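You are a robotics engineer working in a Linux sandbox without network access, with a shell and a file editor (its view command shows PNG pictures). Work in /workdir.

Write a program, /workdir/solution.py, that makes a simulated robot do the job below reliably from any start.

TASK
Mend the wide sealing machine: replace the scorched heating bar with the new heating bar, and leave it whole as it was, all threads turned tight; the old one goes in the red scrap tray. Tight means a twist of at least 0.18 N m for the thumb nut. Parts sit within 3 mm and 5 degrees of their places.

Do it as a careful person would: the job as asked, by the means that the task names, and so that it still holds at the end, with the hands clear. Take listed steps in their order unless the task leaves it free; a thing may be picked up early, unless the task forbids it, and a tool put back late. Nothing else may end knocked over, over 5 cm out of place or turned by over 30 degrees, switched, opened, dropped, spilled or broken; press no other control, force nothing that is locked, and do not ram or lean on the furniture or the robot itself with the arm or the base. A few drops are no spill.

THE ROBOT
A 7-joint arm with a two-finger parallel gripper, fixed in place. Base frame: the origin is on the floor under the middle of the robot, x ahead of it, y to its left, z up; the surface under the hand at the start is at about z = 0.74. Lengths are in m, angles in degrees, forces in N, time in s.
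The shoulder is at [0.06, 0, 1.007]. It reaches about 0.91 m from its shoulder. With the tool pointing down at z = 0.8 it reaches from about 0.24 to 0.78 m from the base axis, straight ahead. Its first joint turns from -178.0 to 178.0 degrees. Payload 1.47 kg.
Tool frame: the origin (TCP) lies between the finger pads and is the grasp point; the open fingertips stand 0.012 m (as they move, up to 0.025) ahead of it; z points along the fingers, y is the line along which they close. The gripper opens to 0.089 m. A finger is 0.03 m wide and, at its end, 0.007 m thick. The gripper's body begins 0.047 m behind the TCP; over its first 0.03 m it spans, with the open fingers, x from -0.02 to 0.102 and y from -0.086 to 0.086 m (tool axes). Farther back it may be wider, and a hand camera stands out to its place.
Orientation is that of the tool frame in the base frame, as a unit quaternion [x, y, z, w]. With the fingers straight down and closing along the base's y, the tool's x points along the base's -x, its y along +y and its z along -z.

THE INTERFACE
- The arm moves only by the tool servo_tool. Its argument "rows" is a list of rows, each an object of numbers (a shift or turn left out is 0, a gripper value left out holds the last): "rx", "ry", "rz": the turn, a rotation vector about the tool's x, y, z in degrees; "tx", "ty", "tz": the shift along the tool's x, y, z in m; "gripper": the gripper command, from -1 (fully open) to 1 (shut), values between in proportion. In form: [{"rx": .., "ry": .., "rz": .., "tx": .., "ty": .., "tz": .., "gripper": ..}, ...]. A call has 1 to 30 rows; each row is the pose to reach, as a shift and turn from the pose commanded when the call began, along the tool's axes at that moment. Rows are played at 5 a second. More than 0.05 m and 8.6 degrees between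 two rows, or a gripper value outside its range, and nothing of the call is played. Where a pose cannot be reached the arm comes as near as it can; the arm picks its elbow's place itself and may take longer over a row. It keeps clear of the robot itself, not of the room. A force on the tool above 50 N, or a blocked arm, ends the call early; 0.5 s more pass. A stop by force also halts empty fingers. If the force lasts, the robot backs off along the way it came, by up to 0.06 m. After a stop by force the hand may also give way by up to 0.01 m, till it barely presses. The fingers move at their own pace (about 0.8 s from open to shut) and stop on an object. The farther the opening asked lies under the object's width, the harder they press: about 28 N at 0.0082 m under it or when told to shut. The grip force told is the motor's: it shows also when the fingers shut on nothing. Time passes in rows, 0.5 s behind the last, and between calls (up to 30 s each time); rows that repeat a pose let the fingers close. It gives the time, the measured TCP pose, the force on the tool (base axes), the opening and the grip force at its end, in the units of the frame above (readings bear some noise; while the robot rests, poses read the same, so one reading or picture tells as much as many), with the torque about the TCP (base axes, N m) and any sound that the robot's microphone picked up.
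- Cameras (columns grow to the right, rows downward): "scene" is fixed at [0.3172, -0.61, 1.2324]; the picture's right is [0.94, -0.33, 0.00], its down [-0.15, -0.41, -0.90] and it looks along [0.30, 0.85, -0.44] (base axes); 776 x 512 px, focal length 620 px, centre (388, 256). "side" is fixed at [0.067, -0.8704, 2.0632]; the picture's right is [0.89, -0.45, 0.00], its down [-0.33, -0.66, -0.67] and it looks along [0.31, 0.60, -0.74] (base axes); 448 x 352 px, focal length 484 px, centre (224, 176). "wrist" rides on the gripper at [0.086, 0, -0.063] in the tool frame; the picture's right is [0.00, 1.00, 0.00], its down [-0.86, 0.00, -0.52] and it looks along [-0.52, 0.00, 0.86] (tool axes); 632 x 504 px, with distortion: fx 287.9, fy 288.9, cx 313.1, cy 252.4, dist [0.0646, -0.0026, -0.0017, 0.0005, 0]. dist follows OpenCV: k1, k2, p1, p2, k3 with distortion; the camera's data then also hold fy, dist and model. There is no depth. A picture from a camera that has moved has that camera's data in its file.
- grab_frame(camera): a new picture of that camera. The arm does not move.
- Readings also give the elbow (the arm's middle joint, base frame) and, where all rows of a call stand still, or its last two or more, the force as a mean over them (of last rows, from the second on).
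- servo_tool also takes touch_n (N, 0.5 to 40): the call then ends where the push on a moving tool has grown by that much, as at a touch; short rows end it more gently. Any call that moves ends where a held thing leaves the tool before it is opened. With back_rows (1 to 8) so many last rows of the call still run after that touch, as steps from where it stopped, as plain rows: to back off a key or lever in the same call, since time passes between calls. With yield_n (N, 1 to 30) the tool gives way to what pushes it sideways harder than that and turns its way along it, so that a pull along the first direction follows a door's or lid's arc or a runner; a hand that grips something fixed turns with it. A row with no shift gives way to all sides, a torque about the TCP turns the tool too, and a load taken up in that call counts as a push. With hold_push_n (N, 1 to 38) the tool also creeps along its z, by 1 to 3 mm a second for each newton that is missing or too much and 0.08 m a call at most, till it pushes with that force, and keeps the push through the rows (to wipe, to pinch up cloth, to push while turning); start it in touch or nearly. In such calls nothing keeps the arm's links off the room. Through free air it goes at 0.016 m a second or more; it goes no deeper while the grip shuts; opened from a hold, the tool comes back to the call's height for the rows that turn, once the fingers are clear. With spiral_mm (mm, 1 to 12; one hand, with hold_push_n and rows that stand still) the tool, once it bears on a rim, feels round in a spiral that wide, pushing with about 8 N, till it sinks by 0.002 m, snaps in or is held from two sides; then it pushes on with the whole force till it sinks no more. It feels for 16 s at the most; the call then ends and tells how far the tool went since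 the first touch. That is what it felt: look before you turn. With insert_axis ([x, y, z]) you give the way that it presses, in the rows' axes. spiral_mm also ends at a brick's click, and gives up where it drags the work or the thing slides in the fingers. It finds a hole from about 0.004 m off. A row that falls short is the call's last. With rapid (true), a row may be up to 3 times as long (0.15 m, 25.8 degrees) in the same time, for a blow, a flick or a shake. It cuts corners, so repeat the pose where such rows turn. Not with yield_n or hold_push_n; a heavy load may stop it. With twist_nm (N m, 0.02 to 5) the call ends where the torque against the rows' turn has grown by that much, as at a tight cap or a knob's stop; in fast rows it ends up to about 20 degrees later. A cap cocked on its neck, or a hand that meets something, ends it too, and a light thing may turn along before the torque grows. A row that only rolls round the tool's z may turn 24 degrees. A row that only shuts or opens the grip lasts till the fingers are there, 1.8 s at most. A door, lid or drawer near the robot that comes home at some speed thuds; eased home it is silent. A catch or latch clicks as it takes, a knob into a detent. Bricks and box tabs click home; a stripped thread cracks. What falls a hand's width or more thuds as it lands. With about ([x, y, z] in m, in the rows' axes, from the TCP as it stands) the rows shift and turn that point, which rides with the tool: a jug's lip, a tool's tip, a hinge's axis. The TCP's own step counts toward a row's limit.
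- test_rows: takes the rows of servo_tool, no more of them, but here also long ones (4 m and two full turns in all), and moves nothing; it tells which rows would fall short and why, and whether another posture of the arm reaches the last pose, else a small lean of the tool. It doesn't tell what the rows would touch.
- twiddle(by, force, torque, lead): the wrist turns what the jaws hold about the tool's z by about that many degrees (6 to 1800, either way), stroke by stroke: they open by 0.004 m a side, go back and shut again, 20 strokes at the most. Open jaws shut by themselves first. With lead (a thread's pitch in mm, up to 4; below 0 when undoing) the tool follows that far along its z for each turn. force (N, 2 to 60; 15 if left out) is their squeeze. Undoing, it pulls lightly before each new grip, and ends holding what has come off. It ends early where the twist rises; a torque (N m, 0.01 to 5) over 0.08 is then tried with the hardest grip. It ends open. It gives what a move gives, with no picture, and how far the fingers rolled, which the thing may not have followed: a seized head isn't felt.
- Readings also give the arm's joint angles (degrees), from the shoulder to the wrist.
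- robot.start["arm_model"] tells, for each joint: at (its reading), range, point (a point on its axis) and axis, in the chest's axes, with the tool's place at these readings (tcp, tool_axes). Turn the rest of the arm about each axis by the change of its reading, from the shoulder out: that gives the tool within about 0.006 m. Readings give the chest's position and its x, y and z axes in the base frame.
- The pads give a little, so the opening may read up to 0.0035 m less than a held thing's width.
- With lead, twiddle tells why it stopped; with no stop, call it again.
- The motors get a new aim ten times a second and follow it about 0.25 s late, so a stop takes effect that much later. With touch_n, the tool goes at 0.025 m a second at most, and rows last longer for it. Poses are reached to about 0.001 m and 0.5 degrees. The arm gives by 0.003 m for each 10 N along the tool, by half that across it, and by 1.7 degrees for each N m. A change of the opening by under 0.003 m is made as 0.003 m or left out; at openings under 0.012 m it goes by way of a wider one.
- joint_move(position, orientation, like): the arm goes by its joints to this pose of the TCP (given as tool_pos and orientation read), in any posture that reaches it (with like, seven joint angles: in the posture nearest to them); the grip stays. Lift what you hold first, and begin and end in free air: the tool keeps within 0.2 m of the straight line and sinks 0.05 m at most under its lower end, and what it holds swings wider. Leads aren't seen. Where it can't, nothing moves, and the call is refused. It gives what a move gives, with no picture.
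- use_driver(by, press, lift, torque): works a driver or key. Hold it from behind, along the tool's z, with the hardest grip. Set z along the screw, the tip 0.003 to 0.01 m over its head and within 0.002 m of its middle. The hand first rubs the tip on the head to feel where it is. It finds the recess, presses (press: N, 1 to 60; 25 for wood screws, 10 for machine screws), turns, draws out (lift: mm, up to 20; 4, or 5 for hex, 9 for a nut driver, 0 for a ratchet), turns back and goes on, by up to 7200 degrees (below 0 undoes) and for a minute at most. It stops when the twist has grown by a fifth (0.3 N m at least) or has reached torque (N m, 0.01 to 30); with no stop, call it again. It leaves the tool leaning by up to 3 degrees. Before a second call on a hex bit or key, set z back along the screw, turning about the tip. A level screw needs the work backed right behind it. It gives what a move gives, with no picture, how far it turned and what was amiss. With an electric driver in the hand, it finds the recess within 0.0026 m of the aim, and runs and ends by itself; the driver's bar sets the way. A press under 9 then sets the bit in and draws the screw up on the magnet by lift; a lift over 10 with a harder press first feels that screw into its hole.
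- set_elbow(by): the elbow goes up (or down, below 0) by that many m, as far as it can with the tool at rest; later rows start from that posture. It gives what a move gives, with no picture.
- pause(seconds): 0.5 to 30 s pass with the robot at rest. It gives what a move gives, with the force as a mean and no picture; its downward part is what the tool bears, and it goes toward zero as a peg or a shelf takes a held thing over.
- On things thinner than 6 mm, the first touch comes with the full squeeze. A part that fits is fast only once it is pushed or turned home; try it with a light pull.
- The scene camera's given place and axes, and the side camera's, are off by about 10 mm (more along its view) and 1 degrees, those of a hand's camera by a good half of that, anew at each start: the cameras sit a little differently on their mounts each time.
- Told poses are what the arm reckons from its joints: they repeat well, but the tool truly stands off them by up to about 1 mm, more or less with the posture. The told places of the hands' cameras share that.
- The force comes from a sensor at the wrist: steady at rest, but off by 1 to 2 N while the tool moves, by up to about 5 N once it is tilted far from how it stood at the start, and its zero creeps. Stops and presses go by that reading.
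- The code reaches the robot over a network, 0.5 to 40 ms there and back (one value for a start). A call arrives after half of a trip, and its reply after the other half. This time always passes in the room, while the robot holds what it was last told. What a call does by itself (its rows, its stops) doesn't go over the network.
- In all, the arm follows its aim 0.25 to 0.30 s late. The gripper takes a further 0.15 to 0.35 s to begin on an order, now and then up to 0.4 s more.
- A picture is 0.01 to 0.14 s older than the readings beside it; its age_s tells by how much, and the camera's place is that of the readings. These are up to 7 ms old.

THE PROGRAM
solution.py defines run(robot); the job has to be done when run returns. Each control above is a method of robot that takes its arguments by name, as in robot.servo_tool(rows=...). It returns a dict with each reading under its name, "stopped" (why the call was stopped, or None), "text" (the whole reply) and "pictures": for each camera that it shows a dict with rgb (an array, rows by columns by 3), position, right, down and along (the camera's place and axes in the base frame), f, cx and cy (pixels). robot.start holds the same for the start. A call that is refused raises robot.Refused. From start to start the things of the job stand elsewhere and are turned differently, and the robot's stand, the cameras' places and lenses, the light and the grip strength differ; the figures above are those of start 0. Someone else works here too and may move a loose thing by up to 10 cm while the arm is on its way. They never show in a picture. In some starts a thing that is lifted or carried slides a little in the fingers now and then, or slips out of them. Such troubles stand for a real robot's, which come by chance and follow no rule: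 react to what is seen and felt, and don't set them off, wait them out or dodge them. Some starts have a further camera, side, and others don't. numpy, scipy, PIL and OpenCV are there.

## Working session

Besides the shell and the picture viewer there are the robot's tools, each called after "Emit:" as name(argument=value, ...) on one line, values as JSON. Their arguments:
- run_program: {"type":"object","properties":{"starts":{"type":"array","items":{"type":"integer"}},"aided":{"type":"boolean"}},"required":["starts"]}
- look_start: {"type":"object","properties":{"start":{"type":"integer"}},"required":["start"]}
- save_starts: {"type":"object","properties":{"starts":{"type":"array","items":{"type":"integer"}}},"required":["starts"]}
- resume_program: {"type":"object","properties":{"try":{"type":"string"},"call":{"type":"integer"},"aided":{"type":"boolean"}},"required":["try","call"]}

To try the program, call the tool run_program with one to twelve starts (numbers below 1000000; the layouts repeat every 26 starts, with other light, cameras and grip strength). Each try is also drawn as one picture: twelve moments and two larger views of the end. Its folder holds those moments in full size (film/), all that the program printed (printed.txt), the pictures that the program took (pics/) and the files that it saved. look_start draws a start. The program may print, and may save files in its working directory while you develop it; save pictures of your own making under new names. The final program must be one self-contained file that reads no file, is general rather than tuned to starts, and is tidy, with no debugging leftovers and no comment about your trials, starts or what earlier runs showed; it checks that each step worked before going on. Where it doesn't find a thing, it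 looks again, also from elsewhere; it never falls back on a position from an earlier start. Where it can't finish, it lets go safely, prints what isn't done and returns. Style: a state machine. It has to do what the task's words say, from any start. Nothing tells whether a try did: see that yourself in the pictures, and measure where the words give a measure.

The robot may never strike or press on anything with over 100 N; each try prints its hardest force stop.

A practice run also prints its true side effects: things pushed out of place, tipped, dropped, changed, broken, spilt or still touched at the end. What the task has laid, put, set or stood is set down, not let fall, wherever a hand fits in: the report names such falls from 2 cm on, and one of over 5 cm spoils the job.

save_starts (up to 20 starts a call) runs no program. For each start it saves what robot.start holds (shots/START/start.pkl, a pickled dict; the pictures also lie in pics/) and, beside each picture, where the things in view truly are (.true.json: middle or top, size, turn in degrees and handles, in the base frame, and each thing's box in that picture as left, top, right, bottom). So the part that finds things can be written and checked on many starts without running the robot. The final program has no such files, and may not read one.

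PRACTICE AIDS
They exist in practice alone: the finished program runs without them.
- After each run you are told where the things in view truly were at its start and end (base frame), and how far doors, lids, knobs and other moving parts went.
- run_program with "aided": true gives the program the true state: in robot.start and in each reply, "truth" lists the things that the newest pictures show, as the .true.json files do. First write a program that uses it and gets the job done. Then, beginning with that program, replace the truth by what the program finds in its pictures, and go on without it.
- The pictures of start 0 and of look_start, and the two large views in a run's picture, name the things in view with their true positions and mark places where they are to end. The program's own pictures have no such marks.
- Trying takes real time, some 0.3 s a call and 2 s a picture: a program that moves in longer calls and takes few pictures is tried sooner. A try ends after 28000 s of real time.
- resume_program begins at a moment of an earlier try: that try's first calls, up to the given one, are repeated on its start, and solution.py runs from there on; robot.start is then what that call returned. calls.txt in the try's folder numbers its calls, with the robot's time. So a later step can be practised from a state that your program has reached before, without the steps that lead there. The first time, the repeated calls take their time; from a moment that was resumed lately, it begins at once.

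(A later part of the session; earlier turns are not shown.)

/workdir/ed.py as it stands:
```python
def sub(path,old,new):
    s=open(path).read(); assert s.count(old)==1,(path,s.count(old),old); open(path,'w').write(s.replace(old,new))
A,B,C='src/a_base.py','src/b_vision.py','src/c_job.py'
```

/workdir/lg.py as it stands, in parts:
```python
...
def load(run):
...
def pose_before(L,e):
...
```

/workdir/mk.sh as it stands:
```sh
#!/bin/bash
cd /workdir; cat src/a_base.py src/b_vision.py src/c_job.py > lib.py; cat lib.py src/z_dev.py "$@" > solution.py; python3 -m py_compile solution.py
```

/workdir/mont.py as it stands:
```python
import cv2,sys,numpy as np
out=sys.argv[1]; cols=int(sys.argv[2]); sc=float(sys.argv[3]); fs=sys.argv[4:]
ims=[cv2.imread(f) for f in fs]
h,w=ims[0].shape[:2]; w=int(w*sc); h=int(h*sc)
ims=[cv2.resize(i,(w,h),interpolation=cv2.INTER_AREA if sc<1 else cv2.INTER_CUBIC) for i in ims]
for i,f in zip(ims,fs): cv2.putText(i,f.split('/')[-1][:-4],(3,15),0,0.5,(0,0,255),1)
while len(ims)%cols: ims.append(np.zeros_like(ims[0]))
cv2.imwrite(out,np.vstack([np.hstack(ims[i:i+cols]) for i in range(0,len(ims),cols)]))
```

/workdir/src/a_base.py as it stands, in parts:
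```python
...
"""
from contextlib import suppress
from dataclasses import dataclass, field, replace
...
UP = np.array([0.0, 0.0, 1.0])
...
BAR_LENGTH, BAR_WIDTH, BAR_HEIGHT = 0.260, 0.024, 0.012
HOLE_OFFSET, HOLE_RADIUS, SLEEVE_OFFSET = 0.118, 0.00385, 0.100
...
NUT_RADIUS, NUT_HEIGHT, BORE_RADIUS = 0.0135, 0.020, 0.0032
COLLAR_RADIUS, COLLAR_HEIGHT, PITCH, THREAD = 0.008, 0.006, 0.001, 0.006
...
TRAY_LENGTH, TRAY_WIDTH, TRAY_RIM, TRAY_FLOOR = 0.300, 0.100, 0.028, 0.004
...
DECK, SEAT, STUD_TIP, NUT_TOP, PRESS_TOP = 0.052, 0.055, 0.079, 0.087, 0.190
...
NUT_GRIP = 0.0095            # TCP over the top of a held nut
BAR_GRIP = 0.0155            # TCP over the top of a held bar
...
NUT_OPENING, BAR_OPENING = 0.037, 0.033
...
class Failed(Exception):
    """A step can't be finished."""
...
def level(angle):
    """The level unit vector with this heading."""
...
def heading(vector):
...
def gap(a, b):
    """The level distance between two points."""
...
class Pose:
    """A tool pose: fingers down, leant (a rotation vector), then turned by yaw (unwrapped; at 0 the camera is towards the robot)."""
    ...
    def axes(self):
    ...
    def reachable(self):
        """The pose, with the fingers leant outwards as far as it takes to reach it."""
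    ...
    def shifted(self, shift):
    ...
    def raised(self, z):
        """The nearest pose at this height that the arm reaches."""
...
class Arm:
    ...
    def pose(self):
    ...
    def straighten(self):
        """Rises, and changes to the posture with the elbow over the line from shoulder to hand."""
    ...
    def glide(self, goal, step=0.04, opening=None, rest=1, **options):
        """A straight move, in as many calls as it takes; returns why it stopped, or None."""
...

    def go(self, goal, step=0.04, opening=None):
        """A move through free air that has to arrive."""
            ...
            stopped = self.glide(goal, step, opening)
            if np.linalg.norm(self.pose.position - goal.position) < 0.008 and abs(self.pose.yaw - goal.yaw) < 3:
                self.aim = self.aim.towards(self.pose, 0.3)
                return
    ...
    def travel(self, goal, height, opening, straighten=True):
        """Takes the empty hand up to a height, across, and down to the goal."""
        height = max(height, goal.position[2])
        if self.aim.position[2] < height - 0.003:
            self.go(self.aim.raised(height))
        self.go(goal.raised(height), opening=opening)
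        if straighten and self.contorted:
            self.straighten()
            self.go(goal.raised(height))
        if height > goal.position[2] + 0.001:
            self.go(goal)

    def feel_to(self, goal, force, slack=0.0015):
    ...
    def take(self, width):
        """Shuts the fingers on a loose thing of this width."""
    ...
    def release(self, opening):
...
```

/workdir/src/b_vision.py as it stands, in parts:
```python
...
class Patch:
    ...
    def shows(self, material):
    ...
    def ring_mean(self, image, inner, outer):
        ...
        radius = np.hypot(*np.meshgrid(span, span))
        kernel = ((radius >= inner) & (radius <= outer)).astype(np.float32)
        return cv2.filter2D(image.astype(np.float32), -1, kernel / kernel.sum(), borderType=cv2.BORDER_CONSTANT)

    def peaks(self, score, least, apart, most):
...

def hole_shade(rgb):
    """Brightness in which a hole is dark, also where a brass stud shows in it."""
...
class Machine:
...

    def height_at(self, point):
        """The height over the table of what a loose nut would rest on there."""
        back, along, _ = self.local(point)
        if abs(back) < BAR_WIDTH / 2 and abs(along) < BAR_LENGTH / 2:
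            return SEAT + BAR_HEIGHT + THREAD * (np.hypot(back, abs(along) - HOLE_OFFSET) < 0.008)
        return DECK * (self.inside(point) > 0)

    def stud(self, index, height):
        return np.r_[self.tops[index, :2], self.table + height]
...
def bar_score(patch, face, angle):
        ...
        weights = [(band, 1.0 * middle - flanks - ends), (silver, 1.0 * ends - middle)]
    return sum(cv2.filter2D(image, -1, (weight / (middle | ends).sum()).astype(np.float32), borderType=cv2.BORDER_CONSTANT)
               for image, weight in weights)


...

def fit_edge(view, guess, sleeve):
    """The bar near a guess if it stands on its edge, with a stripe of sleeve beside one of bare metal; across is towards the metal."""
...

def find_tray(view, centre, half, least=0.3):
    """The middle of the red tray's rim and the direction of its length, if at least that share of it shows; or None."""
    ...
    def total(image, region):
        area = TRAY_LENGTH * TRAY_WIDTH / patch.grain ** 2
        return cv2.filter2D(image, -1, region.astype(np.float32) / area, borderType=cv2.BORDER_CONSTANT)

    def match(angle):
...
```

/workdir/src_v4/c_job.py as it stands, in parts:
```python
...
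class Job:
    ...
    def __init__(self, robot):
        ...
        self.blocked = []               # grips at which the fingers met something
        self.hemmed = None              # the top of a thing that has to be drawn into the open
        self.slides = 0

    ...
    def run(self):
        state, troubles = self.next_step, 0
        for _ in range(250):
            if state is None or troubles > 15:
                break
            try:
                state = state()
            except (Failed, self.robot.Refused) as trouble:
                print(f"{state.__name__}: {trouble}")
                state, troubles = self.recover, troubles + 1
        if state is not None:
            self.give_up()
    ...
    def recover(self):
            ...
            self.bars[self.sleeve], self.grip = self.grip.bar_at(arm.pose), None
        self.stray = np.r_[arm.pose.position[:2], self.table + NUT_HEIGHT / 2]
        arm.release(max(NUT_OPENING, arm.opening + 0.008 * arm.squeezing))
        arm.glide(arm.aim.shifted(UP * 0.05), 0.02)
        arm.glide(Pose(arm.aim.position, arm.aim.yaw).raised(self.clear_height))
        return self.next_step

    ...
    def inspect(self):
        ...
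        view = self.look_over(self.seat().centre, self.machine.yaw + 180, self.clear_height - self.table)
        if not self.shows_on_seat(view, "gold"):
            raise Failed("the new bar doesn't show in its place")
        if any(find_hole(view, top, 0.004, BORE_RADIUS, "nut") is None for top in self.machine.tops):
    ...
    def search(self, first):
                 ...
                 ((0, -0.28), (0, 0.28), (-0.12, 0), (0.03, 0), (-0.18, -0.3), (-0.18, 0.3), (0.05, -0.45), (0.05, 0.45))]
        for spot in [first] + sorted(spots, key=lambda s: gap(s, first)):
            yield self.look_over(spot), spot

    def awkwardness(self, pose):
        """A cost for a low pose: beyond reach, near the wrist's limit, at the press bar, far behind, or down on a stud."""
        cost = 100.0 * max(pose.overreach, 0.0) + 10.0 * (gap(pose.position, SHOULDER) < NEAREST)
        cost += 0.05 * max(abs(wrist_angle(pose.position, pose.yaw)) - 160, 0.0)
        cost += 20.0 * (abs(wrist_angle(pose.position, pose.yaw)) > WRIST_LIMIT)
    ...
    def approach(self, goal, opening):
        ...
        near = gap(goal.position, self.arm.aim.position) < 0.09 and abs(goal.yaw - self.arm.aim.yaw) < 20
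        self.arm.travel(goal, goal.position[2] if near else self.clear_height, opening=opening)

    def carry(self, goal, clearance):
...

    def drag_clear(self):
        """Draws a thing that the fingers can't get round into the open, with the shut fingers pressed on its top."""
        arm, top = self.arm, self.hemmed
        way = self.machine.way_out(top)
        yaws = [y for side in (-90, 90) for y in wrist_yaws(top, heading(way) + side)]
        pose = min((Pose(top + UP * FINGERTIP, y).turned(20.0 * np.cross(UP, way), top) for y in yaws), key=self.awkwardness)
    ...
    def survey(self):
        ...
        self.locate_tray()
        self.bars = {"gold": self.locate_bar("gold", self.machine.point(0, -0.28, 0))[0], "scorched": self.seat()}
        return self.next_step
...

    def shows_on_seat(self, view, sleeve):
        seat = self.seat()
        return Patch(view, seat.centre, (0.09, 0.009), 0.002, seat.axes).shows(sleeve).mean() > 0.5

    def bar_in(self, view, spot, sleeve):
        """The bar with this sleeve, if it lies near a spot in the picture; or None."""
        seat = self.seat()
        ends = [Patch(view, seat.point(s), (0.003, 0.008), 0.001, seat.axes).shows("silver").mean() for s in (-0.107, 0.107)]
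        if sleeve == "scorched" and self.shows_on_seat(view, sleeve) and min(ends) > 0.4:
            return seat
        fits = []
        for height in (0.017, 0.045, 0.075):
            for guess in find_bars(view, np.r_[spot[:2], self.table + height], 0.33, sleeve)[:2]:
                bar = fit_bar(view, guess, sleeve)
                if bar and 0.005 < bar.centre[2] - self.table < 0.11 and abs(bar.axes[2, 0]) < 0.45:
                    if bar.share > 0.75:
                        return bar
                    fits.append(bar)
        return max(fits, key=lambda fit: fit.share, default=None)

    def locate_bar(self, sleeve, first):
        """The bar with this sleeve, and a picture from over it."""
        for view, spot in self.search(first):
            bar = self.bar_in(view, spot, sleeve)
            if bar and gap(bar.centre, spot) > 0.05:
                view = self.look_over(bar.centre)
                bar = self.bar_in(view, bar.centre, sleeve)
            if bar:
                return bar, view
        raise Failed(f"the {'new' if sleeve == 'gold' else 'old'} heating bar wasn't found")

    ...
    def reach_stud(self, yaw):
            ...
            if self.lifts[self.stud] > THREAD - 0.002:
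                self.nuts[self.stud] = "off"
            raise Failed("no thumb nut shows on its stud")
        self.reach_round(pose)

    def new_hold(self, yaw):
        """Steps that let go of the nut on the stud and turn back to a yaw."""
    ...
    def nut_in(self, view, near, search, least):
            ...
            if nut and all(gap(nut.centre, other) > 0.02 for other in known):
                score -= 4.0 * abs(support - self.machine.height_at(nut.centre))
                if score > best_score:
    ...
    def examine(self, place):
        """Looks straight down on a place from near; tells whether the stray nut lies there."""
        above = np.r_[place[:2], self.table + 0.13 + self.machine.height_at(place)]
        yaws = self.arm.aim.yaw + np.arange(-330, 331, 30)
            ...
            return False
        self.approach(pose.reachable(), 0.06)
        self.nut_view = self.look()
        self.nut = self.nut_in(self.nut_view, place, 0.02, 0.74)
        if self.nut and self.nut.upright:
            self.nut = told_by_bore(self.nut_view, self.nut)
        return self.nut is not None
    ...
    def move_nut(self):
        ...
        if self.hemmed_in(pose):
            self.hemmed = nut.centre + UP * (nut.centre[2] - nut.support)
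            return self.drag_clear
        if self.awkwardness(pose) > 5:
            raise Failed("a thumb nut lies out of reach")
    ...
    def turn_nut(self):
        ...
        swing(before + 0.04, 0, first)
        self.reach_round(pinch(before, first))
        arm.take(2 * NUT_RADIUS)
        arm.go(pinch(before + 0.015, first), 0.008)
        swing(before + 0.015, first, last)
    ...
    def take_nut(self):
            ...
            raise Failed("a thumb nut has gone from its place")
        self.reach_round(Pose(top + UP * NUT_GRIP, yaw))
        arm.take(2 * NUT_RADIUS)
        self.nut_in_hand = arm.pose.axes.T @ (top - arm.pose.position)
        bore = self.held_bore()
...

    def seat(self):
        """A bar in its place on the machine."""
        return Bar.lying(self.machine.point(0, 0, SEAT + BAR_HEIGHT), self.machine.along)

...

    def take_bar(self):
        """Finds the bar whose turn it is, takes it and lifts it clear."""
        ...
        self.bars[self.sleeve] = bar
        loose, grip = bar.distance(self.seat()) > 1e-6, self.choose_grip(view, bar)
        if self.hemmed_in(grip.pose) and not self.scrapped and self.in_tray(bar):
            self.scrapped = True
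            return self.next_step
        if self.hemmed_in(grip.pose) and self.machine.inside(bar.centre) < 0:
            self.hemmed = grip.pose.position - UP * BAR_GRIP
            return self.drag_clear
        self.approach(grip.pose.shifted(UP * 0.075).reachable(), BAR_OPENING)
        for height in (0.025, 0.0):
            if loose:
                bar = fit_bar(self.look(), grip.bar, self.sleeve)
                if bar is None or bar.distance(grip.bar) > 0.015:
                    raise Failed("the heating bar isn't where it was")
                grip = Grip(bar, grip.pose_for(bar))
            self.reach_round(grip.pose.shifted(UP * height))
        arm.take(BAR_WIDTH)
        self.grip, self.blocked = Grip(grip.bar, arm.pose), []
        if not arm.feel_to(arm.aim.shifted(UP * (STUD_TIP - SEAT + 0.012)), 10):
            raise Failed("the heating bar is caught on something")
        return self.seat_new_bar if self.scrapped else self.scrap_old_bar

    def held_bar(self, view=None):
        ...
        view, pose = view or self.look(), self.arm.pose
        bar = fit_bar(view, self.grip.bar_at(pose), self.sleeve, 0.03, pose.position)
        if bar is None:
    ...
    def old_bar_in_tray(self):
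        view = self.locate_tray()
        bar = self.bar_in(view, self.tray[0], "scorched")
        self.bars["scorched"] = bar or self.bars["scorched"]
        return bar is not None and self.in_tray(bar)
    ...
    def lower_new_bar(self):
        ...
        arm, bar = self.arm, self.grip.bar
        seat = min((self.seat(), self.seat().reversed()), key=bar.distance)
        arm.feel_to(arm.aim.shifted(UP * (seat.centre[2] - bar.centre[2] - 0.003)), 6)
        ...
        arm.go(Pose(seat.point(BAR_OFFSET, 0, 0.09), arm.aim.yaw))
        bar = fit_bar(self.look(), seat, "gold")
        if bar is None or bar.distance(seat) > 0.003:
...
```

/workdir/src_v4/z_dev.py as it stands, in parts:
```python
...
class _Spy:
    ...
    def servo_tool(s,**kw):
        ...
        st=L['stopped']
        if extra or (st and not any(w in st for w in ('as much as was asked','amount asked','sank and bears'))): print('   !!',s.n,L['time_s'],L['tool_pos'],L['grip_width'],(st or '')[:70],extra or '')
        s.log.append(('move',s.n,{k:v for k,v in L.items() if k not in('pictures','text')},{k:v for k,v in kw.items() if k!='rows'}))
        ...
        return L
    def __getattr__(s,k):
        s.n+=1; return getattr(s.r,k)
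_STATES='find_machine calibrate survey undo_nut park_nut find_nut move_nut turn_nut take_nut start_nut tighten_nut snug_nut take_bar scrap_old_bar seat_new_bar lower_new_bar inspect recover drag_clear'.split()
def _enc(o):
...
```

```bash
cd /workdir; cat > p2.py <<'E'
from ed import *
sub(A,'''            if np.linalg.norm(self.pose.position - goal.position) < 0.008 and abs(self.pose.yaw - goal.yaw) < 3:
''','''            if self.is_at(goal):
''')
sub(A,'''    def go(self, goal, step=0.04, opening=None):''','''    def is_at(self, goal):
        return np.linalg.norm(self.pose.position - goal.position) < 0.008 and abs(self.pose.yaw - goal.yaw) < 3

    def go(self, goal, step=0.04, opening=None):''')
sub(A,'''        height = max(height, goal.position[2])
        if self.aim.position[2] < height - 0.003:
            self.go(self.aim.raised(height))
        self.go(goal.raised(height), opening=opening)
        if straighten and self.contorted:
            self.straighten()
            self.go(goal.raised(height))
        if height > goal.position[2] + 0.001:
            self.go(goal)
''','''        over = goal.raised(max(height, goal.position[2]))
        if self.aim.position[2] < over.position[2] - 0.003:
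            self.go(self.aim.raised(over.position[2]))
        self.glide(over, opening=opening)
        if straighten and self.contorted:
            self.straighten()
        if not self.is_at(over):
            self.go(over, opening=opening)
        if over.position[2] > goal.position[2] + 0.001:
            self.go(goal)
''')
sub(A,'from contextlib','from collections import Counter\nfrom contextlib')
sub(B,'''    def height_at(self, point):
        """The height over the table of what a loose nut would rest on there."""
        back, along, _ = self.local(point)
        if abs(back) < BAR_WIDTH / 2 and abs(along) < BAR_LENGTH / 2:
            return SEAT + BAR_HEIGHT + THREAD * (np.hypot(back, abs(along) - HOLE_OFFSET) < 0.008)
        return DECK * (self.inside(point) > 0)
''','''    def supports(self, point):
        """The heights over the table of what a loose nut might rest on there."""
        back, along, _ = self.local(point)
        places = {0.0: self.inside(point) < 0.006, DECK: self.inside(point) > -0.006,
                  SEAT + BAR_HEIGHT: abs(back) < BAR_WIDTH / 2 + 0.003 and abs(along) < BAR_LENGTH / 2,
                  SEAT + BAR_HEIGHT + THREAD: np.hypot(back, abs(along) - HOLE_OFFSET) < 0.008}
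        return np.array([height for height, there in places.items() if there])

    def hides(self, point, eye):
        """Whether the line of sight to a point near the table meets the machine's body."""
        level_with_deck = eye + (point - eye) * (self.table + DECK - eye[2]) / (point[2] - eye[2])
        return max(self.inside(point), self.inside(level_with_deck)) > -0.004
''')

sub(C,'''        self.hemmed = None              # the top of a thing that has to be drawn into the open
''','''        self.pull = None                # the top of a thing that has to be drawn over the table, and the way
''')
sub(C,'''        state, troubles = self.next_step, 0
        for _ in range(250):
            if state is None or troubles > 15:
                break
            try:
                state = state()
            except (Failed, self.robot.Refused) as trouble:
                print(f"{state.__name__}: {trouble}")
                state, troubles = self.recover, troubles + 1
''','''        state, troubles = self.next_step, Counter()
        for _ in range(250):
            if state is None or sum(troubles.values()) > 20 or max(troubles.values(), default=0) > 6:
                break
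            try:
                state = state()
            except (Failed, self.robot.Refused) as trouble:
                print(f"{state.__name__}: {trouble}")
                troubles[str(trouble)] += 1
                state = self.recover
''')
sub(C,'''        self.stray = np.r_[arm.pose.position[:2], self.table + NUT_HEIGHT / 2]
        arm.release(max(NUT_OPENING, arm.opening + 0.008 * arm.squeezing))
        arm.glide(arm.aim.shifted(UP * 0.05), 0.02)
        arm.glide(Pose(arm.aim.position, arm.aim.yaw).raised(self.clear_height))
''','''        elif arm.holding or arm.slipped:
            self.stray = np.r_[arm.pose.position[:2], self.table + NUT_HEIGHT / 2]
        arm.release(max(NUT_OPENING, arm.opening + 0.008 * arm.squeezing))
        arm.glide(arm.aim.shifted(UP * 0.05), 0.02)
        arm.glide(Pose(arm.aim.position, arm.aim.yaw).raised(self.clear_height))
        if arm.contorted:
            arm.straighten()
''')
sub(C,'''        if not self.shows_on_seat(view, "gold"):
            raise Failed("the new bar doesn't show''','''        if not self.seat("gold").shows(view):
            raise Failed("the new bar doesn't show''')
sub(C,'''        for spot in [first] + sorted(spots, key=lambda s: gap(s, first)):
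            yield self.look_over(spot), spot
''','''        for spot in [first] + sorted(spots, key=lambda s: gap(s, first)):
            try:
                view = self.look_over(spot)
            except Failed:
                continue
            yield view, spot
''')
sub(C,'''        self.arm.travel(goal, goal.position[2] if near else self.clear_height, opening=opening)
''','''        self.arm.travel(goal, goal.position[2] if near else self.clear_height, opening, straighten=not near)
''')
sub(C,'''    def drag_clear(self):
        """Draws a thing that the fingers can't get round into the open, with the shut fingers pressed on its top."""
        arm, top = self.arm, self.hemmed
        way = self.machine.way_out(top)
''','''    def pick(self, pose, width):
        """Takes a loose thing; a grip that fails is remembered, so that the next one differs."""
        self.reach_round(pose)
        self.blocked.append(pose)
        self.arm.take(width)
        self.blocked = []

    def drag(self):
        """With the shut fingers pressed on its top, draws a hemmed-in thing into the open or lays a bar on its edge flat."""
        arm, (top, way) = self.arm, self.pull
''')
sub(C,'''"scorched": self.seat()}''','''"scorched": self.seat("scorched")}''')
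sub(C,'''    def shows_on_seat(self, view, sleeve):
        seat = self.seat()
        return Patch(view, seat.centre, (0.09, 0.009), 0.002, seat.axes).shows(sleeve).mean() > 0.5

    def bar_in(self, view, spot, sleeve):
        """The bar with this sleeve, if it lies near a spot in the picture; or None."""
        seat = self.seat()
''','''    def bar_in(self, view, spot, sleeve):
        """The bar with this sleeve, if it lies face up near a spot in the picture; or None."""
        seat = self.seat(sleeve)
''')
sub(C,'self.shows_on_seat(view, sleeve) and min(ends)','seat.shows(view) and min(ends)')
sub(C,"bar = fit_bar(view, guess, sleeve)\n","bar = fit_bar(view, guess)\n")
sub(C,'''    def locate_bar(self, sleeve, first):
        """The bar with this sleeve, and a picture from over it."""
        for view, spot in self.search(first):
            bar = self.bar_in(view, spot, sleeve)
            if bar and gap(bar.centre, spot) > 0.05:
                view = self.look_over(bar.centre)
                bar = self.bar_in(view, bar.centre, sleeve)
            if bar:
                return bar, view
''','''    def tumbled_bar_in(self, view, spot, sleeve):
        """The bar with this sleeve, if it stands on its edge or lies face down near a spot in the picture; or None."""
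        for guess in find_bars(view, np.r_[spot[:2], self.table + BAR_WIDTH], 0.33, "silver"):
            bar = fit_edge(view, guess, sleeve) or fit_bar(view, guess)
            if bar and 0.005 < bar.centre[2] - self.table < 0.08 and not (bar.face == "edge" and self.machine.hides(bar.centre, view.position)):
                return bar
        return None

    def locate_bar(self, sleeve, first):
        """The bar with this sleeve, and a picture from over it."""
        for finder in (self.bar_in, self.tumbled_bar_in):
            for view, spot in self.search(first):
                bar = finder(view, spot, sleeve)
                if bar and gap(bar.centre, spot) > 0.05:
                    view = self.look_over(bar.centre)
                    bar = finder(view, bar.centre, sleeve)
                if bar:
                    return bar, view
''')
sub(C,'''                self.nuts[self.stud] = "off"
            raise Failed("no thumb nut shows''','''                self.nuts[self.stud], self.stray = "off", pose.position
            raise Failed("no thumb nut shows''')
sub(C,"score -= 4.0 * abs(support - self.machine.height_at(nut.centre))","score -= 4.0 * abs(support - self.machine.supports(nut.centre)).min()")
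sub(C,"self.table + 0.13 + self.machine.height_at(place)]","self.table + 0.13 + self.machine.supports(place).max()]")
sub(C,'''        self.approach(pose.reachable(), 0.06)
        self.nut_view''','''        try:
            self.approach(pose.reachable(), 0.06)
        except Failed:
            return False
        self.nut_view''')
sub(C,'''            self.hemmed = nut.centre + UP * (nut.centre[2] - nut.support)
            return self.drag_clear
''','''            self.pull = nut.centre + UP * (nut.centre[2] - nut.support), self.machine.way_out(nut.centre)
            return self.drag
''')
sub(C,'''        self.reach_round(pose)
        self.arm.take(2 * NUT_RADIUS)
''','''        self.pick(pose, 2 * NUT_RADIUS)
''')
sub(C,'''        self.reach_round(pinch(before, first))
        arm.take(2 * NUT_RADIUS)
''','''        self.pick(pinch(before, first), 2 * NUT_RADIUS)
''')
sub(C,'''        self.reach_round(Pose(top + UP * NUT_GRIP, yaw))
        arm.take(2 * NUT_RADIUS)
''','''        self.pick(Pose(top + UP * NUT_GRIP, yaw), 2 * NUT_RADIUS)
''')
sub(C,'''    def seat(self):
        """A bar in its place on the machine."""
        return Bar.lying(self.machine.point(0, 0, SEAT + BAR_HEIGHT), self.machine.along)''','''    def seat(self, face=""):
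        """A bar in its place on the machine."""
        return Bar.lying(self.machine.point(0, 0, SEAT + BAR_HEIGHT), self.machine.along, face)''')
sub(C,'''        loose, grip = bar.distance(self.seat()) > 1e-6, self.choose_grip(view, bar)
        if self.hemmed_in(grip.pose) and not self.scrapped and self.in_tray(bar):
            self.scrapped = True
            return self.next_step
        if self.hemmed_in(grip.pose) and self.machine.inside(bar.centre) < 0:
            self.hemmed = grip.pose.position - UP * BAR_GRIP
            return self.drag_clear
        self.approach(grip.pose.shifted(UP * 0.075).reachable(), BAR_OPENING)
        for height in (0.025, 0.0):
            if loose:
                bar = fit_bar(self.look(), grip.bar, self.sleeve)
                if bar is None or bar.distance(grip.bar) > 0.015:
                    raise Failed("the heating bar isn't where it was")
                grip = Grip(bar, grip.pose_for(bar))
            self.reach_round(grip.pose.shifted(UP * height))
        arm.take(BAR_WIDTH)
        self.grip, self.blocked = Grip(grip.bar, arm.pose), []
''','''        loose, grip = bar.distance(self.seat()) > 1e-6, self.choose_grip(view, bar)
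        if (bar.face == "edge" or self.hemmed_in(grip.pose)) and not self.scrapped and self.in_tray(bar):
            self.scrapped = True
            return self.next_step
        if bar.face == "silver" and self.scrapped:
            raise Failed("the new bar lies face down")
        if bar.face == "edge":
            room = self.machine.inside(bar.point(0.0, BAR_WIDTH)) < 0
            self.pull = bar.centre, bar.axes[:, 1] * (1 if room else -1)
            return self.drag
        if self.hemmed_in(grip.pose) and self.machine.inside(bar.centre) < 0:
            self.pull = grip.pose.position - UP * BAR_GRIP, self.machine.way_out(grip.pose.position)
            return self.drag
        self.approach(grip.pose.shifted(UP * 0.075).reachable(), BAR_OPENING)
        grip = self.checked(grip) if loose else grip
        self.reach_round(grip.pose.shifted(UP * 0.025))
        grip = self.checked(grip) if loose else grip
        self.pick(grip.pose, BAR_WIDTH)
        self.grip = Grip(grip.bar, arm.pose)
''')
sub(C,'''    def take_bar(self):''','''    def checked(self, grip):
        """A planned grip, corrected by a new picture from near."""
        view = self.look()
        bar = fit_bar(view, grip.bar) or grip.bar
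        if bar.distance(grip.bar) > 0.025 or not bar.shows(view):
            raise Failed("the heating bar isn't where it was")
        return Grip(bar, grip.pose_for(bar))

    def take_bar(self):''')
sub(C,"self.grip.bar_at(pose), self.sleeve, 0.03, pose.position)","self.grip.bar_at(pose), 0.03, pose.position)")
sub(C,'''        bar = self.bar_in(view, self.tray[0], "scorched")
''','''        bar = self.bar_in(view, self.tray[0], "scorched") or self.tumbled_bar_in(view, self.tray[0], "scorched")
''')
sub(C,'''        seat = min((self.seat(), self.seat().reversed()), key=bar.distance)''','''        seat = min((self.seat("gold"), self.seat("gold").reversed()), key=bar.distance)''')
sub(C,'fit_bar(self.look(), seat, "gold")','fit_bar(self.look(), seat)')
E
python3 p2.py; sed -i 's/drag_clear/drag/' src/z_dev.py; sed -i "s/if extra or (st and not any(w in st for w in ('as much as was asked','amount asked','sank and bears'))): print(/if (extra or (st and not any(w in st for w in ('as much as was asked','amount asked','sank and bears')))): s.note(/" src/z_dev.py
python3 - <<'E'
from ed import *
D='src/z_dev.py'
sub(D,"""    def __getattr__(s,k):""","""    def note(s,*a):
        with open('notes.txt','a') as f: print(*a,file=f)
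    def joint_move(s,**kw):
        s.n+=1; before=np.round(s.reply['joint angles'])
        try: L=s.reply=s.r.joint_move(**kw)
        except s.Refused as e: print('  joint_move refused',s.n,str(e)[:200]); raise
        s.note('JM',s.n,before,np.round(L['joint angles']),L['time_s'],L['stopped'])
        s.log.append(('move',s.n,{k:v for k,v in L.items() if k not in('pictures','text')},{'joint':1}))
        return L
    def __getattr__(s,k):""")
E
./mk.sh; cat > t_tum.py <<'E'
from lg import *
import sys,time
class R: start={'tool_pos':np.array([.5,0,1.]),'joint angles':[0]*7,'orientation':[0,1,0,0]}
def job_for(e):
    j=Job(R); j.machine=Machine(e[7]); return j
if __name__=='__main__':
  for spec in sys.argv[1:]:
    run,a,b,sl=spec.split(':'); L=load(run)
    for e in L:
        if e[0]=='pic' and int(a)<=e[1]<=int(b) and 'look_over' in e[3]:
            j=job_for(e); v=view(e); p=pose_before(L,e); spot=p.position+0.03*level(p.yaw); t0=time.time()
            b1=j.bar_in(v,spot,sl); t1=time.time(); b2=j.tumbled_bar_in(v,spot,sl)
            tr=[(t['centre'],t['yaw'],t['tilt']) for t in e[4] if t['name']==('new heating bar' if sl=='gold' else 'scorched heating bar')]
            f=lambda b: b and (b.face,b.centre.round(3).tolist(),round(heading(b.axes[:,0])),round(b.share,2))
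            print(run,e[1],spot[:2].round(2),'|',f(b1),'|',f(b2),'|',tr,round(t1-t0),round(time.time()-t1))
E
python3 t_tum.py 022_start101:185:200:scorched 022_start103:195:210:scorched 022_start109:187:200:scorched 022_start110:202:215:scorched 022_start106:268:292:gold
```

```text
022_start101 185 [0.58 0.37] | None | None | [([0.565, 0.184, 0.746], -86.0, 180)] 10 3
022_start101 187 [0.55 0.18] | None | None | [([0.565, 0.184, 0.746], -86.0, 180)] 10 3
022_start101 189 [0.51 0.18] | None | None | [([0.565, 0.184, 0.746], -86.0, 180)] 11 4
022_start101 191 [0.66 0.18] | None | ('silver', [0.564, 0.183, 0.745], 95, np.float64(0.73)) | [([0.565, 0.184, 0.746], -86.0, 180)] 9 0
022_start101 193 [ 0.63 -0.1 ] | None | None | [([0.565, 0.184, 0.746], -86.0, 180)] 10 5
022_start101 195 [0.56 0.4 ] | None | None | [([0.565, 0.184, 0.746], -86.0, 180)] 10 3
022_start101 197 [ 0.45 -0.12] | None | None | [([0.565, 0.184, 0.746], -86.0, 180)] 10 0
022_start101 199 [0.45 0.48] | None | ('silver', [0.569, 0.176, 0.746], 94, np.float64(0.8)) | [([0.565, 0.184, 0.746], -86.0, 180)] 9 1
022_start103 195 [0.62 0.31] | None | None | [([0.567, 0.075, 0.752], -87.0, 90)] 9 5
022_start103 197 [0.55 0.08] | None | None | [([0.567, 0.075, 0.752], -87.0, 90)] 10 5
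022_start103 199 [0.51 0.08] | None | None | [([0.567, 0.075, 0.752], -87.0, 90)] 11 5
022_start103 201 [0.66 0.08] | None | None | [([0.567, 0.075, 0.752], -87.0, 90)] 11 3
022_start103 203 [ 0.63 -0.2 ] | None | None | [([0.567, 0.075, 0.752], -87.0, 90)] 9 5
022_start103 205 [0.6  0.34] | None | None | [([0.567, 0.075, 0.752], -87.0, 90)] 9 5
022_start103 207 [ 0.45 -0.22] | None | None | [([0.567, 0.075, 0.752], -87.0, 90)] 7 0
022_start103 209 [0.45 0.38] | None | None | [([0.567, 0.075, 0.752], -87.0, 90)] 10 5
022_start109 187 [0.58 0.37] | None | None | [([0.561, 0.176, 0.752], -84.0, 90)] 10 5
022_start109 189 [0.55 0.18] | None | None | [([0.561, 0.176, 0.752], -84.0, 90)] 10 5
022_start109 191 [0.51 0.18] | None | None | [([0.561, 0.176, 0.752], -84.0, 90)] 8 5
022_start109 193 [0.66 0.18] | None | None | [([0.561, 0.176, 0.752], -84.0, 90)] 10 1
022_start109 195 [ 0.63 -0.1 ] | None | None | [([0.561, 0.176, 0.752], -84.0, 90)] 7 5
022_start109 197 [0.56 0.4 ] | None | None | [([0.561, 0.176, 0.752], -84.0, 90)] 10 5
022_start109 199 [ 0.45 -0.12] | None | None | [([0.561, 0.176, 0.752], -84.0, 90)] 3 0
022_start110 202 [0.59 0.35] | None | None | [([0.484, 0.078, 0.752], -92.0, 90)] 9 4
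022_start110 204 [0.43 0.08] | None | None | [([0.484, 0.078, 0.752], -92.0, 90)] 12 6
022_start110 206 [0.41 0.08] | None | None | [([0.484, 0.078, 0.752], -92.0, 90)] 12 5
022_start110 208 [0.56 0.08] | None | None | [([0.484, 0.078, 0.752], -92.0, 90)] 12 5
022_start110 210 [ 0.53 -0.2 ] | None | None | [([0.484, 0.078, 0.752], -92.0, 90)] 6 5
022_start110 212 [0.53 0.36] | None | None | [([0.484, 0.078, 0.752], -92.0, 90)] 9 5
022_start110 214 [ 0.35 -0.22] | None | None | [([0.484, 0.078, 0.752], -92.0, 90)] 11 0
022_start106 268 [ 0.44 -0.22] | None | ('edge', [0.514, -0.224, 0.763], 21, 0.0) | [([0.512, -0.221, 0.752], -158.0, 90)] 12 2
022_start106 270 [ 0.53 -0.25] | None | None | [([0.512, -0.221, 0.752], -158.0, 90)] 12 6
022_start106 272 [ 0.35 -0.27] | None | ('edge', [0.514, -0.224, 0.763], 21, 0.0) | [([0.512, -0.221, 0.752], -158.0, 90)] 8 0
022_start106 274 [ 0.58 -0.42] | None | None | [([0.512, -0.221, 0.752], -158.0, 90)] 11 5
022_start106 276 [0.41 0.03] | None | None | [([0.512, -0.221, 0.752], -158.0, 90)] 6 5
022_start106 278 [0.56 0.03] | None | None | [([0.512, -0.221, 0.752], -158.0, 90)] 11 5
022_start106 280 [0.53 0.31] | None | None | [([0.512, -0.221, 0.752], -158.0, 90)] 3 5
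022_start106 282 [0.35 0.33] | None | None | [([0.512, -0.221, 0.752], -158.0, 90)] 1 5
022_start106 284 [0.53 0.43] | None | None | [([0.512, -0.221, 0.752], -158.0, 90)] 2 5
022_start106 286 [0.59 0.3 ] | None | None | [([0.512, -0.221, 0.752], -158.0, 90)] 7 5
```

```bash
cd /workdir; cat > t_tum2.py <<'E'
from lg import *
import sys,os
ims=[]
for spec in sys.argv[1:]:
    run,n,sl=spec.split(':'); L=load(run); e=[e for e in L if e[0]=='pic' and e[1]==int(n)][0]; v=view(e)
    t=[t for t in e[4] if t['name']==('new heating bar' if sl=='gold' else 'scorched heating bar')][0]
    b=Bar.lying(np.r_[t['centre'][:2],t['centre'][2]*2-0.74],level(t['yaw']))
    p=Patch(v,b.centre,(0.16,0.05),0.001,b.axes,blur=0.0006)
    m=np.dstack([p.shows('silver'),p.shows('table')*0.5,p.shows(sl)])*255
    im=np.vstack([p.rgb[...,::-1],m]).astype(np.uint8); f=f'v/u{run[-3:]}_{n}.png'; cv2.imwrite(f,im); ims.append(f)
    print(spec); 
    for nm in('light','red','blue'): print(nm,getattr(p,nm)[34:67:2,100:220].mean(1).round(2))
    print([(g.centre.round(3).tolist(),round(heading(g.axes[:,0]))) for g in find_bars(v,np.r_[b.centre[:2],0.764],0.33,'silver')])
os.system('python3 mont.py v/m.png 3 1.5 '+' '.join(ims))
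E
python3 t_tum2.py 022_start101:187:scorched 022_start103:197:scorched 022_start109:189:scorched 022_start110:204:scorched 022_start106:270:gold 022_start106:268:gold
```

```text
022_start101:187:scorched
light [-0.19 -0.22 -0.16  0.28  0.31  0.31  0.3   0.3   0.3   0.29  0.28  0.28  0.27  0.27  0.07 -0.5  -0.49]
red [-0.01  0.    0.05  0.1   0.11  0.11  0.11  0.11  0.11  0.11  0.11  0.11  0.11  0.11  0.09  0.02 -0.01]
blue [-0.01 -0.    0.04  0.1   0.11  0.11  0.11  0.11  0.11  0.11  0.11  0.11  0.11  0.11  0.08 -0.   -0.02]
[([0.565, 0.184, 0.764], 96), ([0.61, 0.208, 0.764], 90), ([0.61, 0.136, 0.764], 90), ([0.562, 0.235, 0.764], 93)]
022_start103:197:scorched
light [-0.34 -0.36 -0.38 -0.4  -0.55 -0.74 -0.76 -0.63 -0.06  0.17  0.06 -0.51 -0.81 -0.74 -0.69 -0.67 -0.68]
red [-0.01 -0.01 -0.01  0.    0.1   0.27  0.33  0.27  0.15  0.12  0.1   0.07  0.   -0.01 -0.01 -0.01 -0.01]
blue [-0.01 -0.01 -0.02 -0.02 -0.05 -0.11 -0.12 -0.05  0.07  0.1   0.09  0.05 -0.02 -0.02 -0.02 -0.02 -0.02]
[([0.606, 0.105, 0.764], 90), ([0.606, 0.039, 0.764], 93), ([0.606, 0.156, 0.764], 90), ([0.609, -0.012, 0.764], 93)]
022_start109:189:scorched
light [-0.26 -0.28 -0.31 -0.34 -0.36 -0.06  0.19  0.16 -0.33 -0.67 -0.68 -0.74 -0.78 -0.72 -0.66 -0.6  -0.57]
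red [-0.03 -0.03 -0.03 -0.03 -0.01  0.06  0.1   0.12  0.2   0.31  0.3   0.19  0.03 -0.03 -0.03 -0.03 -0.03]
blue [-0.01 -0.01 -0.01 -0.01  0.    0.06  0.09  0.08  0.   -0.12 -0.13 -0.1  -0.06 -0.04 -0.03 -0.03 -0.03]
[([0.606, 0.203, 0.764], 90), ([0.609, 0.14, 0.764], 90), ([0.609, 0.254, 0.764], 90), ([0.606, 0.089, 0.764], 90)]
022_start110:204:scorched
light [-0.24 -0.27 -0.37 -0.87 -0.89 -0.69 -0.69 -0.62 -0.02  0.17  0.07 -0.59 -0.7  -0.44 -0.24 -0.09  0.05]
red [-0.01 -0.01  0.03  0.13  0.26  0.31  0.32  0.27  0.16  0.13  0.12  0.07  0.05  0.09  0.12  0.13  0.14]
blue [-0.01 -0.01 -0.02 -0.1  -0.14 -0.12 -0.11 -0.05  0.07  0.09  0.08  0.03 -0.01 -0.    0.    0.01  0.02]
[([0.754, -0.045, 0.764], 90), ([0.511, 0.036, 0.764], 90), ([0.511, 0.105, 0.764], 90), ([0.754, 0.006, 0.764], 90)]
022_start106:270:gold
light [-0.18 -0.25 -0.33 -0.31 -0.23 -0.1   0.28  0.3   0.25  0.11  0.11  0.09 -0.21 -0.29 -0.25 -0.22 -0.22]
red [-0.01 -0.01 -0.02 -0.02 -0.01  0.04  0.08  0.09  0.13  0.24  0.26  0.23  0.13  0.01 -0.01  0.    0.02]
blue [-0.01 -0.01 -0.02 -0.02 -0.01  0.04  0.11  0.11  0.02 -0.17 -0.23 -0.19 -0.13 -0.04 -0.02 -0.02 -0.04]
[([0.776, -0.098, 0.764], 93), ([0.524, -0.113, 0.764], 3), ([0.611, -0.107, 0.764], 3), ([0.719, -0.2, 0.764], 168)]
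022_start106:268:gold
light [-0.48 -0.42 -0.37 -0.33 -0.3   0.01  0.2   0.18  0.05 -0.    0.   -0.09 -0.33 -0.34 -0.34 -0.28 -0.21]
red [-0.03 -0.03 -0.03 -0.02  0.    0.07  0.11  0.14  0.21  0.26  0.25  0.2   0.08  0.02  0.02  0.03  0.03]
blue [-0.03 -0.03 -0.03 -0.02 -0.01  0.06  0.09  0.06 -0.08 -0.21 -0.23 -0.17 -0.09 -0.04 -0.04 -0.04 -0.03]
[([0.533, -0.116, 0.764], 3), ([0.626, -0.11, 0.764], 3), ([0.512, -0.221, 0.764], 21), ([0.533, -0.062, 0.764], 177)]
```

View /workdir/v/m.png

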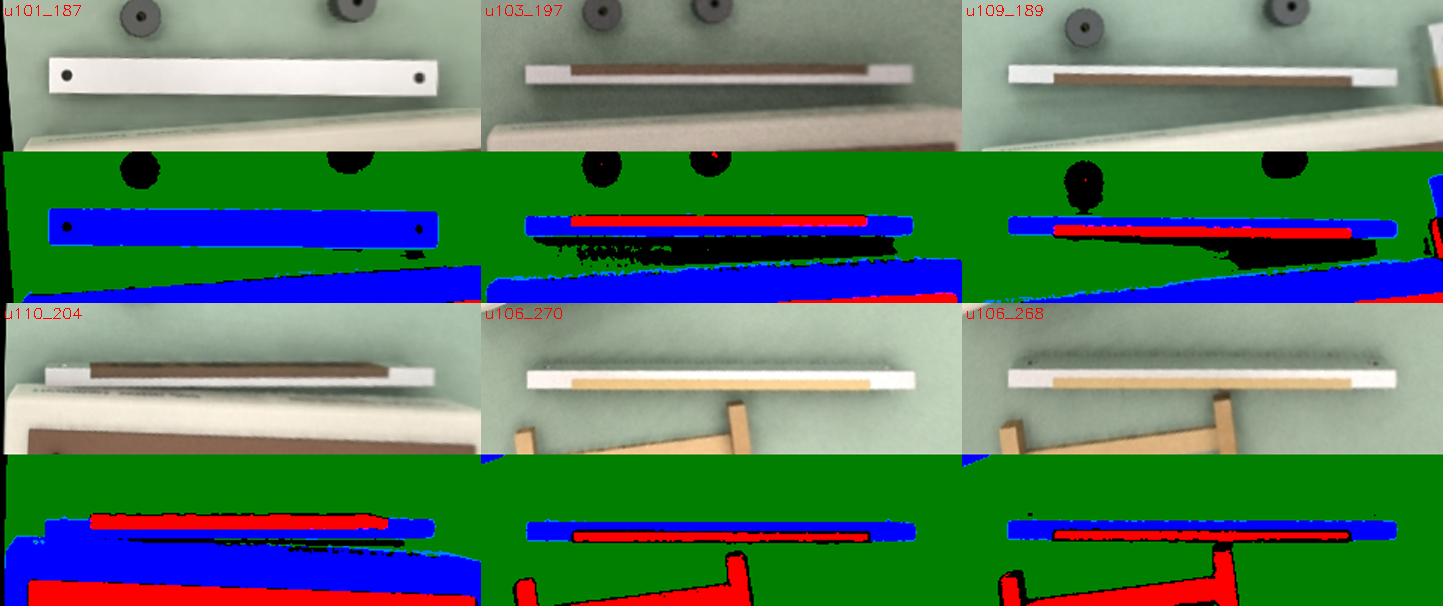

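```bash
cd /workdir; cat > p3.py <<'E'
from ed import *
s=open(B).read(); i=s.index('def fit_edge('); j=s.index('def find_tray(')
s=s[:i]+'''def find_on_edge(view, centre, half, sleeve):
    """A bar on its edge near a level plane: a stripe of sleeve beside one of metal, towards which its across points; or None."""
    patch = Patch(view, centre, half, 0.002, blur=0.0008)
    band, silver = patch.shows(sleeve), patch.shows("silver")
    x, y = np.meshgrid(*[np.arange(-65, 66) * patch.grain] * 2)

    def match(angle):
        dx, dy, _ = level(angle)
        along, across = abs(x * dx + y * dy), y * dx - x * dy
        middle, ends = along < SLEEVE_OFFSET, (along > SLEEVE_OFFSET + 0.003) & (along < BAR_LENGTH / 2)
        stripes = ((band, middle, -0.003), (silver, middle, 0.003), (silver, ends, -0.002), (1 - band, middle, -0.019))
        regions = [(image, part & (abs(across - offset) < 0.0025)) for image, part, offset in stripes]
        score = np.min([region_sum(image, region) / region.sum() for image, region in regions], axis=0)
        return score.max(), angle, patch.points[np.unravel_index(score.argmax(), score.shape)]

    score, angle, middle = max(map(match, range(0, 360, 2)), key=lambda m: m[0])
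    return Bar.lying(middle, level(angle), "edge") if score > 0.6 else None


'''+s[j:]
open(B,'w').write(s)
sub(B,'''def hole_shade(rgb):''','''def region_sum(image, region):
    """The sum of an image over a region round each point."""
    return cv2.filter2D(image.astype(np.float32), -1, region.astype(np.float32), borderType=cv2.BORDER_CONSTANT)


def hole_shade(rgb):''')
sub(B,'''        kernel = ((radius >= inner) & (radius <= outer)).astype(np.float32)
        return cv2.filter2D(image.astype(np.float32), -1, kernel / kernel.sum(), borderType=cv2.BORDER_CONSTANT)
''','''        ring = (radius >= inner) & (radius <= outer)
        return region_sum(image, ring / ring.sum())
''')
sub(B,'''    return sum(cv2.filter2D(image, -1, (weight / (middle | ends).sum()).astype(np.float32), borderType=cv2.BORDER_CONSTANT)
               for image, weight in weights)
''','''    return sum(region_sum(image, weight) for image, weight in weights) / (middle | ends).sum()
''')
sub(B,'''        area = TRAY_LENGTH * TRAY_WIDTH / patch.grain ** 2
        return cv2.filter2D(image, -1, region.astype(np.float32) / area, borderType=cv2.BORDER_CONSTANT)
''','''        return region_sum(image, region) * patch.grain ** 2 / (TRAY_LENGTH * TRAY_WIDTH)
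''')
s=open(B).read(); i=s.index('    def hides('); j=s.index('    def stud(')
open(B,'w').write(s[:i]+s[j:])
sub(C,'''        for guess in find_bars(view, np.r_[spot[:2], self.table + BAR_WIDTH], 0.33, "silver"):
            bar = fit_edge(view, guess, sleeve) or fit_bar(view, guess)
            if bar and 0.005 < bar.centre[2] - self.table < 0.08 and not (bar.face == "edge" and self.machine.hides(bar.centre, view.position)):
                return bar
        return None
''','''        for support in (0.0, DECK):
            bar = find_on_edge(view, np.r_[spot[:2], self.table + support + BAR_WIDTH], 0.3, sleeve)
            if bar and support in self.machine.supports(bar.centre):
                return bar
        return self.best_bar(view, spot, "silver")
''')
sub(C,'''        fits = []
        for height in (0.017, 0.045, 0.075):
            for guess in find_bars(view, np.r_[spot[:2], self.table + height], 0.33, sleeve)[:2]:
                bar = fit_bar(view, guess)
                if bar and 0.005 < bar.centre[2] - self.table < 0.11 and abs(bar.axes[2, 0]) < 0.45:
                    if bar.share > 0.75:
                        return bar
                    fits.append(bar)
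        return max(fits, key=lambda fit: fit.share, default=None)
''','''        return self.best_bar(view, spot, sleeve)
''')
sub(C,'''    def bar_in(self, view, spot, sleeve):''','''    def best_bar(self, view, spot, face):
        """The loose bar with this face up that fits best near a spot in the picture; or None."""
        fits = []
        for height in (0.017, 0.045, 0.075):
            for guess in find_bars(view, np.r_[spot[:2], self.table + height], 0.33, face)[:2]:
                bar = fit_bar(view, guess)
                if bar and 0.005 < bar.centre[2] - self.table < 0.11 and abs(bar.axes[2, 0]) < 0.45:
                    if bar.share > 0.75:
                        return bar
                    fits.append(bar)
        return max(fits, key=lambda fit: fit.share, default=None)

    def bar_in(self, view, spot, sleeve):''')
E
python3 p3.py; ./mk.sh; sed -i 's/b1=j.bar_in(v,spot,sl)/b1=None/' t_tum.py; (python3 t_tum.py 022_start101:185:200:scorched 022_start103:195:210:scorched  022_start106:268:280:gold > /tmp/o1 & python3 t_tum.py  022_start109:187:200:scorched 022_start110:202:215:scorched > /tmp/o2; wait); cat /tmp/o1 /tmp/o2 | cut -c10-
```

```text
101 185 [0.58 0.37] | None | None | [([0.565, 0.184, 0.746], -86.0, 180)] 0 9
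101 187 [0.55 0.18] | None | None | [([0.565, 0.184, 0.746], -86.0, 180)] 0 10
101 189 [0.51 0.18] | None | ('silver', [0.566, 0.183, 0.745], 94, np.float64(0.77)) | [([0.565, 0.184, 0.746], -86.0, 180)] 0 5
101 191 [0.66 0.18] | None | ('edge', [0.829, 0.145, 0.764], -88, 0.0) | [([0.565, 0.184, 0.746], -86.0, 180)] 0 2
101 193 [ 0.63 -0.1 ] | None | None | [([0.565, 0.184, 0.746], -86.0, 180)] 0 13
101 195 [0.56 0.4 ] | None | None | [([0.565, 0.184, 0.746], -86.0, 180)] 0 9
101 197 [ 0.45 -0.12] | None | None | [([0.565, 0.184, 0.746], -86.0, 180)] 0 7
101 199 [0.45 0.48] | None | ('silver', [0.569, 0.176, 0.746], 94, np.float64(0.8)) | [([0.565, 0.184, 0.746], -86.0, 180)] 0 6
103 195 [0.62 0.31] | None | None | [([0.567, 0.075, 0.752], -87.0, 90)] 0 12
103 197 [0.55 0.08] | None | ('edge', [0.566, 0.076, 0.763], -88, 0.0) | [([0.567, 0.075, 0.752], -87.0, 90)] 0 2
103 199 [0.51 0.08] | None | ('edge', [0.566, 0.081, 0.763], -86, 0.0) | [([0.567, 0.075, 0.752], -87.0, 90)] 0 2
103 201 [0.66 0.08] | None | ('edge', [0.566, 0.076, 0.763], -86, 0.0) | [([0.567, 0.075, 0.752], -87.0, 90)] 0 2
103 203 [ 0.63 -0.2 ] | None | None | [([0.567, 0.075, 0.752], -87.0, 90)] 0 13
103 205 [0.6  0.34] | None | None | [([0.567, 0.075, 0.752], -87.0, 90)] 0 12
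103 207 [ 0.45 -0.22] | None | None | [([0.567, 0.075, 0.752], -87.0, 90)] 0 7
103 209 [0.45 0.38] | None | None | [([0.567, 0.075, 0.752], -87.0, 90)] 0 13
106 268 [ 0.44 -0.22] | None | ('edge', [0.51, -0.222, 0.763], 22, 0.0) | [([0.512, -0.221, 0.752], -158.0, 90)] 0 2
106 270 [ 0.53 -0.25] | None | ('edge', [0.513, -0.222, 0.763], 22, 0.0) | [([0.512, -0.221, 0.752], -158.0, 90)] 0 2
106 272 [ 0.35 -0.27] | None | ('edge', [0.513, -0.221, 0.763], 22, 0.0) | [([0.512, -0.221, 0.752], -158.0, 90)] 0 2
106 274 [ 0.58 -0.42] | None | None | [([0.512, -0.221, 0.752], -158.0, 90)] 0 12
106 276 [0.41 0.03] | None | None | [([0.512, -0.221, 0.752], -158.0, 90)] 0 13
106 278 [0.56 0.03] | None | ('edge', [0.512, -0.222, 0.763], 22, 0.0) | [([0.512, -0.221, 0.752], -158.0, 90)] 0 3
106 280 [0.53 0.31] | None | None | [([0.512, -0.221, 0.752], -158.0, 90)] 0 12
109 187 [0.58 0.37] | None | None | [([0.561, 0.176, 0.752], -84.0, 90)] 0 13
109 189 [0.55 0.18] | None | ('edge', [0.561, 0.173, 0.764], 96, 0.0) | [([0.561, 0.176, 0.752], -84.0, 90)] 0 2
109 191 [0.51 0.18] | None | ('edge', [0.561, 0.176, 0.764], 96, 0.0) | [([0.561, 0.176, 0.752], -84.0, 90)] 0 2
109 193 [0.66 0.18] | None | ('edge', [0.562, 0.173, 0.764], 96, 0.0) | [([0.561, 0.176, 0.752], -84.0, 90)] 0 2
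109 195 [ 0.63 -0.1 ] | None | None | [([0.561, 0.176, 0.752], -84.0, 90)] 0 13
109 197 [0.56 0.4 ] | None | None | [([0.561, 0.176, 0.752], -84.0, 90)] 0 13
109 199 [ 0.45 -0.12] | None | None | [([0.561, 0.176, 0.752], -84.0, 90)] 0 8
110 202 [0.59 0.35] | None | None | [([0.484, 0.078, 0.752], -92.0, 90)] 0 12
110 204 [0.43 0.08] | None | ('edge', [0.483, 0.077, 0.763], -92, 0.0) | [([0.484, 0.078, 0.752], -92.0, 90)] 0 2
110 206 [0.41 0.08] | None | ('edge', [0.484, 0.078, 0.763], -92, 0.0) | [([0.484, 0.078, 0.752], -92.0, 90)] 0 2
110 208 [0.56 0.08] | None | ('edge', [0.482, 0.076, 0.763], -92, 0.0) | [([0.484, 0.078, 0.752], -92.0, 90)] 0 2
110 210 [ 0.53 -0.2 ] | None | None | [([0.484, 0.078, 0.752], -92.0, 90)] 0 13
110 212 [0.53 0.36] | None | None | [([0.484, 0.078, 0.752], -92.0, 90)] 0 13
110 214 [ 0.35 -0.22] | None | None | [([0.484, 0.078, 0.752], -92.0, 90)] 0 8
```

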